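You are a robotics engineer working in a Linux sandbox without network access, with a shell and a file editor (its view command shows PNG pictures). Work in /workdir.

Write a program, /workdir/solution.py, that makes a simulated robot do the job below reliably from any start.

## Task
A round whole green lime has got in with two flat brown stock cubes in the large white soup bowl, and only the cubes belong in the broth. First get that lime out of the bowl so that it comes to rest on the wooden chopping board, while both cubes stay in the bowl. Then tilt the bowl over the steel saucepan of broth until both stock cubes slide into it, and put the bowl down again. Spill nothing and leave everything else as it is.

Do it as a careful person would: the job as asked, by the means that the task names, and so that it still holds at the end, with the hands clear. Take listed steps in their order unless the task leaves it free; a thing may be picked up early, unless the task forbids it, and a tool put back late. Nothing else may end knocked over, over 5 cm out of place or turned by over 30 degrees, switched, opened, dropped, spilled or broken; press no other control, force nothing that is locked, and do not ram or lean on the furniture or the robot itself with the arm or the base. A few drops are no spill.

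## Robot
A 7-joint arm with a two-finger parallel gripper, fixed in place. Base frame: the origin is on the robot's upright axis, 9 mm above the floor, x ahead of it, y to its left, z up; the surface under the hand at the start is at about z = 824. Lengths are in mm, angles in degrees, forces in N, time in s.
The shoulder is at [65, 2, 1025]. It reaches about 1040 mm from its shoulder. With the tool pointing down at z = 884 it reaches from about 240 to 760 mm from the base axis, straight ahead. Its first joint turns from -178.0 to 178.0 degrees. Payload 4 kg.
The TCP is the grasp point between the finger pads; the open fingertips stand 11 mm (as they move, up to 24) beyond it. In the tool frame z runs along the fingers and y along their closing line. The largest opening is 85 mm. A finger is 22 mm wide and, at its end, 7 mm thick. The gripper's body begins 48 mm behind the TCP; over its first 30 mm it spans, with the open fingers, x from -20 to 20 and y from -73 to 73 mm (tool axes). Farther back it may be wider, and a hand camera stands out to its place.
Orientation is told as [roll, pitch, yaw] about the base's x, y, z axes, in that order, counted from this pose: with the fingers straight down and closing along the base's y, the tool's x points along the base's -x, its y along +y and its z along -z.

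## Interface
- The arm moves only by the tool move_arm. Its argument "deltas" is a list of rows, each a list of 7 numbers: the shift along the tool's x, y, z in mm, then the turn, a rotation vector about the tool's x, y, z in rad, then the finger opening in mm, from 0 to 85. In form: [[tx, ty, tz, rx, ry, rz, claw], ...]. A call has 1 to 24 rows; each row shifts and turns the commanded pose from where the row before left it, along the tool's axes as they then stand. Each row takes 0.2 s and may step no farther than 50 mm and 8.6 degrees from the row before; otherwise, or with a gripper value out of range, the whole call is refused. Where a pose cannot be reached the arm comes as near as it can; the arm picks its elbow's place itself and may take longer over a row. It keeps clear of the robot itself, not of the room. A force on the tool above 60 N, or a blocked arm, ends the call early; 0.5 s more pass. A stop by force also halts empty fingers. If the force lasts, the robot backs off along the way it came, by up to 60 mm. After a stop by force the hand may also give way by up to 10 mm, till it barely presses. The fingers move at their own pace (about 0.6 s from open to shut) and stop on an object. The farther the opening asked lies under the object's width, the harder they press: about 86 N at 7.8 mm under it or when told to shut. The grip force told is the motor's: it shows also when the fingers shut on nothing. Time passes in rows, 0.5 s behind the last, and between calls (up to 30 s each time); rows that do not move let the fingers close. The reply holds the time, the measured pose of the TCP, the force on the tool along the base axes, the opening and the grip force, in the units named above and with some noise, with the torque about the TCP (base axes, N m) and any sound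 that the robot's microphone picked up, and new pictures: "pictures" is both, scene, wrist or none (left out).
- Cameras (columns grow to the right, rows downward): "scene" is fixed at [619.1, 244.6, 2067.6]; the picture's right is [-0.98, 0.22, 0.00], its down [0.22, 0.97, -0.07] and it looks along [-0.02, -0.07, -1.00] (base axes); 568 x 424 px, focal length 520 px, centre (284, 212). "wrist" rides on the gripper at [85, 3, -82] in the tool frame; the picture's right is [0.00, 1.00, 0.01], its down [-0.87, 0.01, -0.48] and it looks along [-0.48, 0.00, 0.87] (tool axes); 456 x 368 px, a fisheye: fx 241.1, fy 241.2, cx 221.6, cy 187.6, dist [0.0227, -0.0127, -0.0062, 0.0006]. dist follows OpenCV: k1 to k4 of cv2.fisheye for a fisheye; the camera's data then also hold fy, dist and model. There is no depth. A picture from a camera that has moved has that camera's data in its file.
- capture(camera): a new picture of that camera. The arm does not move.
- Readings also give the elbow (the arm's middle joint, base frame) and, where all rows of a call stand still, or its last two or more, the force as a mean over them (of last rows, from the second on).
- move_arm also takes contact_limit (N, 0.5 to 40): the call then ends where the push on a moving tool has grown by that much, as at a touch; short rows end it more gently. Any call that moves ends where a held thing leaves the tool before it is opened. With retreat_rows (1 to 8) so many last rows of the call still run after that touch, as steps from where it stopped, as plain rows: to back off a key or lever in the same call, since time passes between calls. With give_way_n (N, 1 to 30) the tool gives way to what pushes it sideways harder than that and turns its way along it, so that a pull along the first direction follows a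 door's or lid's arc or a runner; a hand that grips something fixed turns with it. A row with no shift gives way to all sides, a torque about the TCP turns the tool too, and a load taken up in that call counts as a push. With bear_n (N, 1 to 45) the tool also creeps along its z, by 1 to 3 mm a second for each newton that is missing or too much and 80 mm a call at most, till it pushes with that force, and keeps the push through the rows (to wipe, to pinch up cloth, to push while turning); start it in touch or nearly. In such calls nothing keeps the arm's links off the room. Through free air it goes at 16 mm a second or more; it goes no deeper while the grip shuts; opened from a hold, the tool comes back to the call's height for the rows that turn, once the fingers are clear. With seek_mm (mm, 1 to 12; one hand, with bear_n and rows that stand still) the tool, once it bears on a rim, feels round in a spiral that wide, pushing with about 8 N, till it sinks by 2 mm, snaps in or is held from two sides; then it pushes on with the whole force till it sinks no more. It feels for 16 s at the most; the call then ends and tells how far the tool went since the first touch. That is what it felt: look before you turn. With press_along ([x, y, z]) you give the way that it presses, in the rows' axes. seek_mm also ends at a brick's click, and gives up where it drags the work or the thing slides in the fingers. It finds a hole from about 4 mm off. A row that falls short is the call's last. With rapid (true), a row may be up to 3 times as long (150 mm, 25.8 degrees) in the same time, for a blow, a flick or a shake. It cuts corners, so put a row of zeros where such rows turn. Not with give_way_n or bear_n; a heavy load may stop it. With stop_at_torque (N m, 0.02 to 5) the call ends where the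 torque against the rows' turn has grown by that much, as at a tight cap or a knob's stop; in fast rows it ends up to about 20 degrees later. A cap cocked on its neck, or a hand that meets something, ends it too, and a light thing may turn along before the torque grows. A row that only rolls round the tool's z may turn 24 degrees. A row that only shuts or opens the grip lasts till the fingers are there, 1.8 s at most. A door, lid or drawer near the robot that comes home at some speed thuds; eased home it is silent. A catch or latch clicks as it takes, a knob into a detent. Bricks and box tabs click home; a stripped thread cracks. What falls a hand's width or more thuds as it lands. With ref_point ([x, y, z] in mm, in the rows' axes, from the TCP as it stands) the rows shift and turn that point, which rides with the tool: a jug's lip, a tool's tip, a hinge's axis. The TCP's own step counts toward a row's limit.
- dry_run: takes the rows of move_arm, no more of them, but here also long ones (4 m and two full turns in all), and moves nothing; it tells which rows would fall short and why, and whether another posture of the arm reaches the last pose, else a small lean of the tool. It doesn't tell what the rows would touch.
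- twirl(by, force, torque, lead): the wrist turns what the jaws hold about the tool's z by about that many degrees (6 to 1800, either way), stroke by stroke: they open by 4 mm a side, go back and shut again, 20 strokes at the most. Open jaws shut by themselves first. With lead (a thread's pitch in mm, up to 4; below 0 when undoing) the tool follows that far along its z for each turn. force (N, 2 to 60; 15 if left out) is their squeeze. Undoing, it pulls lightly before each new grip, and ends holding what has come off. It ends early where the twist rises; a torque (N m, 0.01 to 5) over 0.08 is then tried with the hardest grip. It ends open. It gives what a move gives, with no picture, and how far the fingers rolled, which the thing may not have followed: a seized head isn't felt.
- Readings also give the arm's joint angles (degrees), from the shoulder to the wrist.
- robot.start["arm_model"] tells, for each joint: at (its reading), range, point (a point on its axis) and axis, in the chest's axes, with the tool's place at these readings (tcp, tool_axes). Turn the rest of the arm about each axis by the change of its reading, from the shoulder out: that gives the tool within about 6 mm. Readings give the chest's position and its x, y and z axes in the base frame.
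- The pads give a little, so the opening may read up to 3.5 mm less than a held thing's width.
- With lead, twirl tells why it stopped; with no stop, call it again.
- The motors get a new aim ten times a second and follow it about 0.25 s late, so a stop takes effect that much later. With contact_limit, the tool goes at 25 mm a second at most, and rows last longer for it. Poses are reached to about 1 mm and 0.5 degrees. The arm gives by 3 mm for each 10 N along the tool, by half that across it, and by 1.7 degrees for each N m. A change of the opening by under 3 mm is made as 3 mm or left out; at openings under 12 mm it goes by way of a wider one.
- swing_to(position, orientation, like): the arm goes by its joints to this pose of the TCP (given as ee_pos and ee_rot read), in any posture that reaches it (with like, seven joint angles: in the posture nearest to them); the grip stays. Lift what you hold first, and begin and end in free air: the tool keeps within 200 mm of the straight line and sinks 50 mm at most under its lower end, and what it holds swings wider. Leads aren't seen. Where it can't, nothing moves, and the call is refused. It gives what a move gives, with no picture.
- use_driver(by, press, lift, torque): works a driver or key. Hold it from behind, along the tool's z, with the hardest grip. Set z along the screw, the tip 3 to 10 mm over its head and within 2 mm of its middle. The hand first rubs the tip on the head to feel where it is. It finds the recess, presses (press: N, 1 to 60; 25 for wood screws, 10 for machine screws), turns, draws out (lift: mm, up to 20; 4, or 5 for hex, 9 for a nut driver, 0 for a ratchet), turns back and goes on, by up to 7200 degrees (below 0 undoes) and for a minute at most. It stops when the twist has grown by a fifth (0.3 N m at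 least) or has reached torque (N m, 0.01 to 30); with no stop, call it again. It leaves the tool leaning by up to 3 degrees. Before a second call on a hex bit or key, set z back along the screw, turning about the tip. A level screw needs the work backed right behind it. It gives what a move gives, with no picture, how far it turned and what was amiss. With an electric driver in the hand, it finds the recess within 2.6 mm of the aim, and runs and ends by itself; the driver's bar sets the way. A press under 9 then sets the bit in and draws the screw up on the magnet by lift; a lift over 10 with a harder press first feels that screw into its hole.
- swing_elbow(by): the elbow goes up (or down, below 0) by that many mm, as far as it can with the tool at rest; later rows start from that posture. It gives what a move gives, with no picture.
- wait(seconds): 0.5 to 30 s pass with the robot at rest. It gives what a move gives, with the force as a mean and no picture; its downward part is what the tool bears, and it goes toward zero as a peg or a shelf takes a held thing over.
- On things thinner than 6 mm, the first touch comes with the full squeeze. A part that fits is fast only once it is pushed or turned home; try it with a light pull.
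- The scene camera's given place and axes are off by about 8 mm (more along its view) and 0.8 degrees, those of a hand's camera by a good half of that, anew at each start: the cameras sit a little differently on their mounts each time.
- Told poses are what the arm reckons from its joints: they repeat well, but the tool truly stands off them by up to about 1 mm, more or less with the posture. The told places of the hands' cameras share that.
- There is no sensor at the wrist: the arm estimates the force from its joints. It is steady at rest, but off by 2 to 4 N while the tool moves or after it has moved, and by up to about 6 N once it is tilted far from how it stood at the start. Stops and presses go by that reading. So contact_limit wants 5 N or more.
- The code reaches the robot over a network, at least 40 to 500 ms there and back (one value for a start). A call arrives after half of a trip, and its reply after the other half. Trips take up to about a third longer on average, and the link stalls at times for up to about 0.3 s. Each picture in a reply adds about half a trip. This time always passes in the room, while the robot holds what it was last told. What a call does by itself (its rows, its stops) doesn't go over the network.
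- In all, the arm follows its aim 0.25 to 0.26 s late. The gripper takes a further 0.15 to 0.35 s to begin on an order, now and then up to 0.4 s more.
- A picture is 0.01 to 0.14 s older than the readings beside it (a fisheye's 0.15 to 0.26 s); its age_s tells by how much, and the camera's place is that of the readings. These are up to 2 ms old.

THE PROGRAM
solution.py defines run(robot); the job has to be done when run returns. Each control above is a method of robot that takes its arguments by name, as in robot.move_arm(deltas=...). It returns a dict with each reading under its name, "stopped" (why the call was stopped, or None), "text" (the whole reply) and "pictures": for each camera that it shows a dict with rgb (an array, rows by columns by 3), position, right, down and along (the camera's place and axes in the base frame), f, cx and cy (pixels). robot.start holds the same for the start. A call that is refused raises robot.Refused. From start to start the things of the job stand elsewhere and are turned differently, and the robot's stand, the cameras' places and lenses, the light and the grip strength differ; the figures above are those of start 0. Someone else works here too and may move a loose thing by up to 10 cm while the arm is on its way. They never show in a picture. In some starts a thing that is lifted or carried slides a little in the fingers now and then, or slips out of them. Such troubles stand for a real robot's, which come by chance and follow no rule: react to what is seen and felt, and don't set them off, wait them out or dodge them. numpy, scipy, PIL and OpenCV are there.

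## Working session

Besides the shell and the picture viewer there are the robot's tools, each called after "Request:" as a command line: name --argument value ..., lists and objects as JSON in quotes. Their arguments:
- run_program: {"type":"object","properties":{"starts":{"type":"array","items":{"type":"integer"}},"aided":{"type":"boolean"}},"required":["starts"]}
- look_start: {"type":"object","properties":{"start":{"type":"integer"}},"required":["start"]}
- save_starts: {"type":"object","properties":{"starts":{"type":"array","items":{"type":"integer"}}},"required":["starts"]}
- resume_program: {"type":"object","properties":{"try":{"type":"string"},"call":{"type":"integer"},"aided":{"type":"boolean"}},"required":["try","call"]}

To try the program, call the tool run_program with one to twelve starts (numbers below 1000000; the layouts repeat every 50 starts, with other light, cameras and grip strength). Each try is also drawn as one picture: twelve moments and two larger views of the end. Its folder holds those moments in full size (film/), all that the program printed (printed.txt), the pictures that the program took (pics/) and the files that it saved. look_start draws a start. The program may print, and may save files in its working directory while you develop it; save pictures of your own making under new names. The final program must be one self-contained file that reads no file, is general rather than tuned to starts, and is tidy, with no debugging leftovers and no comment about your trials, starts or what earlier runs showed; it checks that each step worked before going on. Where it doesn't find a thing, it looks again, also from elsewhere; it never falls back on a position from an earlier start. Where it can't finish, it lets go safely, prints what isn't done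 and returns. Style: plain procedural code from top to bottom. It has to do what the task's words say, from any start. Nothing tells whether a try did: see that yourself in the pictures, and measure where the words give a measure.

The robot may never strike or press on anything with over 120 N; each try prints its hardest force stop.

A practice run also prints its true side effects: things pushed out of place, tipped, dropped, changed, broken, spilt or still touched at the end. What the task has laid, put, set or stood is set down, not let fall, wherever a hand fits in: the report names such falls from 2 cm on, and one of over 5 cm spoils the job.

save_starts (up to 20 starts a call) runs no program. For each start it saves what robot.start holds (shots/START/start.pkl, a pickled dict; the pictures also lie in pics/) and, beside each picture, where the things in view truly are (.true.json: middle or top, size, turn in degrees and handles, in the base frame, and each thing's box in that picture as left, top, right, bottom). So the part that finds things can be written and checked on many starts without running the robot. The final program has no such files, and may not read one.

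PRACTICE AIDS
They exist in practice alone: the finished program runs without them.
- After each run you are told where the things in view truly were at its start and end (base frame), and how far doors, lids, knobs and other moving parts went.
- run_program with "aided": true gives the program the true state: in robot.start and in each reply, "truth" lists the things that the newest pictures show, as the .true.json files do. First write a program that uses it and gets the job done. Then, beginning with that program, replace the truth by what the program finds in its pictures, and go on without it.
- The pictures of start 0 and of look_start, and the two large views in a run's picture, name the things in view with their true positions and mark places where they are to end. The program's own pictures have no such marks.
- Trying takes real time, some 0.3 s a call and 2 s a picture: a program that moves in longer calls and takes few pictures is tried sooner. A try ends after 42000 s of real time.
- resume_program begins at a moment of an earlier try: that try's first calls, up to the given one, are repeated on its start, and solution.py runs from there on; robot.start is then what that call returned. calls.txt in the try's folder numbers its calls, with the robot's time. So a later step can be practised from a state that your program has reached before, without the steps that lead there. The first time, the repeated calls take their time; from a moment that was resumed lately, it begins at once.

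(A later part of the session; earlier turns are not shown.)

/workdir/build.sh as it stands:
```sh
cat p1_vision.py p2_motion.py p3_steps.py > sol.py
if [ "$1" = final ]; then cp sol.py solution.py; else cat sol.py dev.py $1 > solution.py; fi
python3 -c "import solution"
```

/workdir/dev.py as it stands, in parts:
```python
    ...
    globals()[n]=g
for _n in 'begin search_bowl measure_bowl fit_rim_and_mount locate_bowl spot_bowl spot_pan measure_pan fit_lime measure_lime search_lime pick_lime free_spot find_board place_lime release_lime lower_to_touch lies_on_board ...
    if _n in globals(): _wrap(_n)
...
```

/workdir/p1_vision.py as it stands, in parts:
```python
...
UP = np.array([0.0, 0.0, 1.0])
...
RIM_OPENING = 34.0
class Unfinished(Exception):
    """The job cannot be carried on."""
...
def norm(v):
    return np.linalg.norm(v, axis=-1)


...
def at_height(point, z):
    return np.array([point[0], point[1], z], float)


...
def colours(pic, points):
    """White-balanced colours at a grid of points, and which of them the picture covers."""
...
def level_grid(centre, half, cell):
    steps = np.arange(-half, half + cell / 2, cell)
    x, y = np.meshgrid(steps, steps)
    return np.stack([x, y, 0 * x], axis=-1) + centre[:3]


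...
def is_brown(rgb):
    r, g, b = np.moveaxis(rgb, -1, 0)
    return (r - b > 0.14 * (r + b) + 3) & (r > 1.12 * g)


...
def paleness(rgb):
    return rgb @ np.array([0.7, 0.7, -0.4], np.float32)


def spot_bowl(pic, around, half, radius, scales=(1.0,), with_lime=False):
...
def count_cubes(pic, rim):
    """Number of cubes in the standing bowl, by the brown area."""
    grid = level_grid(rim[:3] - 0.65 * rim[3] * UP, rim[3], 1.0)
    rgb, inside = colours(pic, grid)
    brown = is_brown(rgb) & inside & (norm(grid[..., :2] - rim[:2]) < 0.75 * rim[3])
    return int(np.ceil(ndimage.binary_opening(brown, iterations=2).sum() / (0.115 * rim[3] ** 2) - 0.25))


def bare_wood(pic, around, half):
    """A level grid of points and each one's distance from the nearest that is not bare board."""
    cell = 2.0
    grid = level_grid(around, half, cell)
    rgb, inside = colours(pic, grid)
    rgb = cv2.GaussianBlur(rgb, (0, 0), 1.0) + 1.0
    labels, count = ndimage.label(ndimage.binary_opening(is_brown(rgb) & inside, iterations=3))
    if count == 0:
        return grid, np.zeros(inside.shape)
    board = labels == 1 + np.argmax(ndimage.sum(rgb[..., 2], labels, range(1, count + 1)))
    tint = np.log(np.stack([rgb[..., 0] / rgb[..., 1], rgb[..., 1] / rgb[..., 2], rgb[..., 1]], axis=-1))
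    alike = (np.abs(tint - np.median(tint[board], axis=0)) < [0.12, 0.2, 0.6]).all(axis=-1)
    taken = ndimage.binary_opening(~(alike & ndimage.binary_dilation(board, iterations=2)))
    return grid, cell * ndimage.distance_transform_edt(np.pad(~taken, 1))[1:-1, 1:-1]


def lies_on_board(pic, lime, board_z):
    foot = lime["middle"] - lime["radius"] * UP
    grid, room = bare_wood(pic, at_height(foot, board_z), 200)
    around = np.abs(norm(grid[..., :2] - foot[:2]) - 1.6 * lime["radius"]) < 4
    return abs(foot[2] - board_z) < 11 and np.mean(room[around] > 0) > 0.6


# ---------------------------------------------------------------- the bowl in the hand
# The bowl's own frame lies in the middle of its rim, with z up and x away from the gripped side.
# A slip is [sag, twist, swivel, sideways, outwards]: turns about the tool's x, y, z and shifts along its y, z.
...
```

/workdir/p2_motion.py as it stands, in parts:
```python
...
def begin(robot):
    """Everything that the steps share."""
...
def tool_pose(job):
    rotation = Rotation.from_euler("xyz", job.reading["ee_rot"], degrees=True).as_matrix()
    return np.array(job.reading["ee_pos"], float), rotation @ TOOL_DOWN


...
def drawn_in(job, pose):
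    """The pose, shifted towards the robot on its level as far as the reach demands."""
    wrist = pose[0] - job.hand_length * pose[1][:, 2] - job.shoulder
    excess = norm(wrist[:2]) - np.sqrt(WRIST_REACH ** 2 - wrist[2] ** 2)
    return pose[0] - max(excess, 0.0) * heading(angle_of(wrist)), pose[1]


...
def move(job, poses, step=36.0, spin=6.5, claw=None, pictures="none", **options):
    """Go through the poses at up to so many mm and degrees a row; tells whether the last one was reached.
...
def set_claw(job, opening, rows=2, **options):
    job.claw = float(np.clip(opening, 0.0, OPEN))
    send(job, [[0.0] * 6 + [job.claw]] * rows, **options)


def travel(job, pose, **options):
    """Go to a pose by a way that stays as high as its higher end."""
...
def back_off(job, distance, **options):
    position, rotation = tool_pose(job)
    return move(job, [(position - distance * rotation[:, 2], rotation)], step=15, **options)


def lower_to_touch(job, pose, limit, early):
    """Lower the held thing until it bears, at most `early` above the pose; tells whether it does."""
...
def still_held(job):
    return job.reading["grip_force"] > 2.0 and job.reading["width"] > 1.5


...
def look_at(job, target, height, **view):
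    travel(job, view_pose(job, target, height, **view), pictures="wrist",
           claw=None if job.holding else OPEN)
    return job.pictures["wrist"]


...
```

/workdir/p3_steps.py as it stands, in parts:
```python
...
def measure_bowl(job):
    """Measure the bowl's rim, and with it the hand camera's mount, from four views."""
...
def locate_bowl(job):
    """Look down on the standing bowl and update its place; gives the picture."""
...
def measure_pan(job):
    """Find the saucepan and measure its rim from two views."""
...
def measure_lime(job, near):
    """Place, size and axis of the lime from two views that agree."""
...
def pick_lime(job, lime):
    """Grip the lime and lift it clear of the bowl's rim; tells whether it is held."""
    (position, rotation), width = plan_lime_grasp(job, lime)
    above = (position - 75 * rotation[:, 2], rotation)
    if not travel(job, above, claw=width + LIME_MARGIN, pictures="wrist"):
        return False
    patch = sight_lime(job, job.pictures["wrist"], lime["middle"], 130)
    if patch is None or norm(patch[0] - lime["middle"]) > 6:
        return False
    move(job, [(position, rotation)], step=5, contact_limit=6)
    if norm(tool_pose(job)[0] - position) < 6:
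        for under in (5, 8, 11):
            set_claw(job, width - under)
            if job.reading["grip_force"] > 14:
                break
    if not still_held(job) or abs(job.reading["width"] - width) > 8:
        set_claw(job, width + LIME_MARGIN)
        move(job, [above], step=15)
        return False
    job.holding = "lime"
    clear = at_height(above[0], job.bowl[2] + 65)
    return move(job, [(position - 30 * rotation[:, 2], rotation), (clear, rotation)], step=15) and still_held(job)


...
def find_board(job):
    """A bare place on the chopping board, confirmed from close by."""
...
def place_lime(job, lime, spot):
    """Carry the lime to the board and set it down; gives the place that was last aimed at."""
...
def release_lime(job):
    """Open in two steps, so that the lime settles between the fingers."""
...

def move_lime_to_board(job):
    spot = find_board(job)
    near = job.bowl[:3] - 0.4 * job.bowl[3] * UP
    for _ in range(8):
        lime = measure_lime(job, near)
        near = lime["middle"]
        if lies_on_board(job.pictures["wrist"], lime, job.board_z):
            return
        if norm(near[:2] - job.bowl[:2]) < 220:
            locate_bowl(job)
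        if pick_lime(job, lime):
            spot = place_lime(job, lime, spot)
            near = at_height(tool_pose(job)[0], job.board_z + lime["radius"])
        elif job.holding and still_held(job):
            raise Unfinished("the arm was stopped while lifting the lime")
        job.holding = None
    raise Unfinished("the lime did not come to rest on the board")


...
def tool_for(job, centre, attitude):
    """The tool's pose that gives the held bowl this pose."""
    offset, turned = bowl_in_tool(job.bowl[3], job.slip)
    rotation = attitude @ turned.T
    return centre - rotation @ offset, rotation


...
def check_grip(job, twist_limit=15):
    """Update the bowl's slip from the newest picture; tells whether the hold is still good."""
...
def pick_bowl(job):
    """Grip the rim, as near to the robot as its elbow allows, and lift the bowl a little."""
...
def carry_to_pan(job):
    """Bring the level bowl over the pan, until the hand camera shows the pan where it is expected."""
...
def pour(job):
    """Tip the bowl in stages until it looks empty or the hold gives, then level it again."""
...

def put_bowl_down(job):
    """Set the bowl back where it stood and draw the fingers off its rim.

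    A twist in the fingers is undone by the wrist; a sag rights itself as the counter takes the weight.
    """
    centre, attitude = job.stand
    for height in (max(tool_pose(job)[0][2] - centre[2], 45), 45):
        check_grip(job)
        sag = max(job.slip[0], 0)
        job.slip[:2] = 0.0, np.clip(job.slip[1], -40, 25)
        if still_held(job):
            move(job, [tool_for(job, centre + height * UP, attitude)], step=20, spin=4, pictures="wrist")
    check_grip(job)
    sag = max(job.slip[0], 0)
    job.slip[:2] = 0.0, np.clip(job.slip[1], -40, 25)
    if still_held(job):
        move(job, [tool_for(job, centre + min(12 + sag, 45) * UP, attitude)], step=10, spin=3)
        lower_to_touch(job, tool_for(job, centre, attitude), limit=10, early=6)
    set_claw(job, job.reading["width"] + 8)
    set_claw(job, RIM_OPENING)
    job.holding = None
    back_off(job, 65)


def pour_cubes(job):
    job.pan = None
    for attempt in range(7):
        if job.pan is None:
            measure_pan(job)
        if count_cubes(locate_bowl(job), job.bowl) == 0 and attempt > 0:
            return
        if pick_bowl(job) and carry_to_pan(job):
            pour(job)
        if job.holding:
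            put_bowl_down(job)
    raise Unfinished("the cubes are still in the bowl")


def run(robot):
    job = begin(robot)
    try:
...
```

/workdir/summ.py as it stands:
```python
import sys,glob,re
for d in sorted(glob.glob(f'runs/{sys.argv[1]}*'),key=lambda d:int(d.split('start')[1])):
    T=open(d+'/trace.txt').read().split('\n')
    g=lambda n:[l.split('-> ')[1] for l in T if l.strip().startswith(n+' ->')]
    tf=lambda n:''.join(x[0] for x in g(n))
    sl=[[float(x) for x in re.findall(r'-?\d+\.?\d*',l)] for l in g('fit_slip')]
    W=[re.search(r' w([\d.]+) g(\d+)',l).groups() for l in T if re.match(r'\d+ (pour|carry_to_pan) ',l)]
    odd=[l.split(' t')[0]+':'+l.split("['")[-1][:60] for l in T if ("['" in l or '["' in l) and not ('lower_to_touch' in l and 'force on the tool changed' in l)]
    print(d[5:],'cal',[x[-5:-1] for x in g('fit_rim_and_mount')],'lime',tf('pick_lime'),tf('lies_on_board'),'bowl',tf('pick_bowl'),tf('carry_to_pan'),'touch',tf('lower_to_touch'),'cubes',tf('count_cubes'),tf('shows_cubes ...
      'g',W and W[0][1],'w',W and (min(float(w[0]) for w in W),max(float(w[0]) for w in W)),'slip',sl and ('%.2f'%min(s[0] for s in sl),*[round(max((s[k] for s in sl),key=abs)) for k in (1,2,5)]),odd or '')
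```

```bash
cd /workdir && python3 - <<'E'
s=open('p3_steps.py').read()
a=s.index('def put_bowl_down(job):')
s=s[:a]+'''def put_bowl_down(job):
    """Set the bowl back where it stood and draw the fingers off its rim.

    A twist in the fingers is undone by the wrist; a sag rights itself as the counter takes the weight.
    """
    centre, attitude = job.stand
    for height, step in ((max(tool_pose(job)[0][2] - centre[2], 45), 20), (45, 20), (12, 10)):
        check_grip(job)
        if not still_held(job):
            break
        height = max(height, min(12 + job.slip[0], 45))
        job.slip[:2] = 0.0, np.clip(job.slip[1], -40, 25)
        move(job, [tool_for(job, centre + height * UP, attitude)], step=step, spin=4, pictures="wrist")
    if still_held(job):
        lower_to_touch(job, tool_for(job, centre, attitude), limit=10, early=6)
    set_claw(job, job.reading["width"] + 8)
    set_claw(job, RIM_OPENING)
    job.holding = None
    back_off(job, 65)


def pour_cubes(job):
    job.pan = None
    tipped = False
    for _ in range(8):
        if job.pan is None:
            measure_pan(job)
            specks = count_specks(job.pictures["wrist"], job.pan, job.counter_z)
        if count_cubes(locate_bowl(job), job.bowl) == 0:
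            break
        if pick_bowl(job) and carry_to_pan(job):
            pour(job)
            tipped = True
        if job.holding:
            put_bowl_down(job)
    else:
        raise Unfinished("there are still cubes in the bowl")
    if not tipped:
        raise Unfinished("the bowl was empty before it was tipped")
    if count_specks(look_at(job, job.pan, 250, aside=50), job.pan, job.counter_z) > specks:
        raise Unfinished("something like a cube now lies beside the saucepan")


# ---------------------------------------------------------------- the job

def clear_hand(job):
    """Put back whatever is still held, and raise the hand over the work."""
    if job.holding == "bowl":
        put_bowl_down(job)
    elif job.holding == "lime" and still_held(job):
        position, rotation = job.lime_grasp
        travel(job, (at_height(position, job.bowl[2] + 65), rotation), step=20)
        lower_to_touch(job, job.lime_grasp, limit=7, early=8)
        release_lime(job)
    position, rotation = tool_pose(job)
    height = max(position[2], job.robot.start["ee_pos"][2] - 80)
    move(job, [drawn_in(job, (at_height(position, height), rotation))], step=25)


def run(robot):
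    job = begin(robot)
    undone = "the lime is not on the board and the cubes are not in the saucepan"
    try:
        measure_bowl(job)
        lime = bring_lime_to_board(job, job.bowl[:3] - 0.4 * job.bowl[3] * UP)
        undone = "the cubes are not both in the saucepan"
        pour_cubes(job)
        undone = "the lime has not stayed on the board"
        bring_lime_to_board(job, lime["middle"])
    except (Unfinished, robot.Refused) as reason:
        print(f"Not done: {undone} ({reason}).")
    clear_hand(job)
'''
a=s.index('def move_lime_to_board'); b=s.index('# ---------------------------------------------------------------- the bowl\n')
s=s[:a]+'''def bring_lime_to_board(job, near):
    """Move the lime, from wherever it lies, until it is seen at rest on the board; gives the lime."""
    spot = None
    for _ in range(8):
        lime = measure_lime(job, near)
        near = lime["middle"]
        if lies_on_board(job.pictures["wrist"], lime, job.board_z):
            return lime
        if spot is None:
            spot = find_board(job)
        if norm(near[:2] - job.bowl[:2]) < 220:
            locate_bowl(job)
        if pick_lime(job, lime):
            spot = place_lime(job, lime, spot)
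            near = at_height(tool_pose(job)[0], job.board_z + lime["radius"])
        elif job.holding and still_held(job):
            raise Unfinished("the arm was stopped while lifting the lime")
        job.holding = None
    raise Unfinished("the lime did not come to rest on the board")


'''+s[b:]
s=s.replace('''    job.holding = "lime"
''','''    job.holding, job.lime_grasp = "lime", (position, rotation)
''')
open('p3_steps.py','w').write(s)
s=open('p1_vision.py').read()
s=s.replace('''def bare_wood(''','''def count_specks(pic, pan, counter_z):
    """Number of brown patches of a cube's size that lie round the pan."""
    grid = level_grid(at_height(pan, counter_z), 2.2 * pan[3], 1.0)
    rgb, inside = colours(pic, grid)
    labels = ndimage.label(ndimage.binary_opening(is_brown(rgb) & inside, iterations=3))[0]
    areas = np.bincount(labels.ravel())
    areas[labels[norm(grid[..., :2] - pan[:2]) > 2.1 * pan[3]]] = 0
    return int(np.sum((areas > 250) & (areas < 2500)))


def bare_wood(''')
open('p1_vision.py','w').write(s)
s=open('dev.py').read()
s=s.replace('stray_cubes','count_specks')
s=s.replace("""            return r
        return f
""","""            if r.get('truth'):
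                _OUT.append('         TRUE '+' | '.join('%s %s t%.0f'%(t['name'][-4:],np.round(t['centre']).astype(int),t.get('tilt',0)) for t in r['truth'] if t['name'] in ('lime','soup bowl','stock cube','saucepan') and 'centre' in t))
            return r
        return f
""")
open('dev.py','w').write(s)
s=open('summ.py').read()
s=s.replace("tf('shows_cubes'),","tf('shows_cubes'),'specks',tf('count_specks'),")
open('summ.py','w').write(s)
E
sh build.sh
```

```text
(no output)
```

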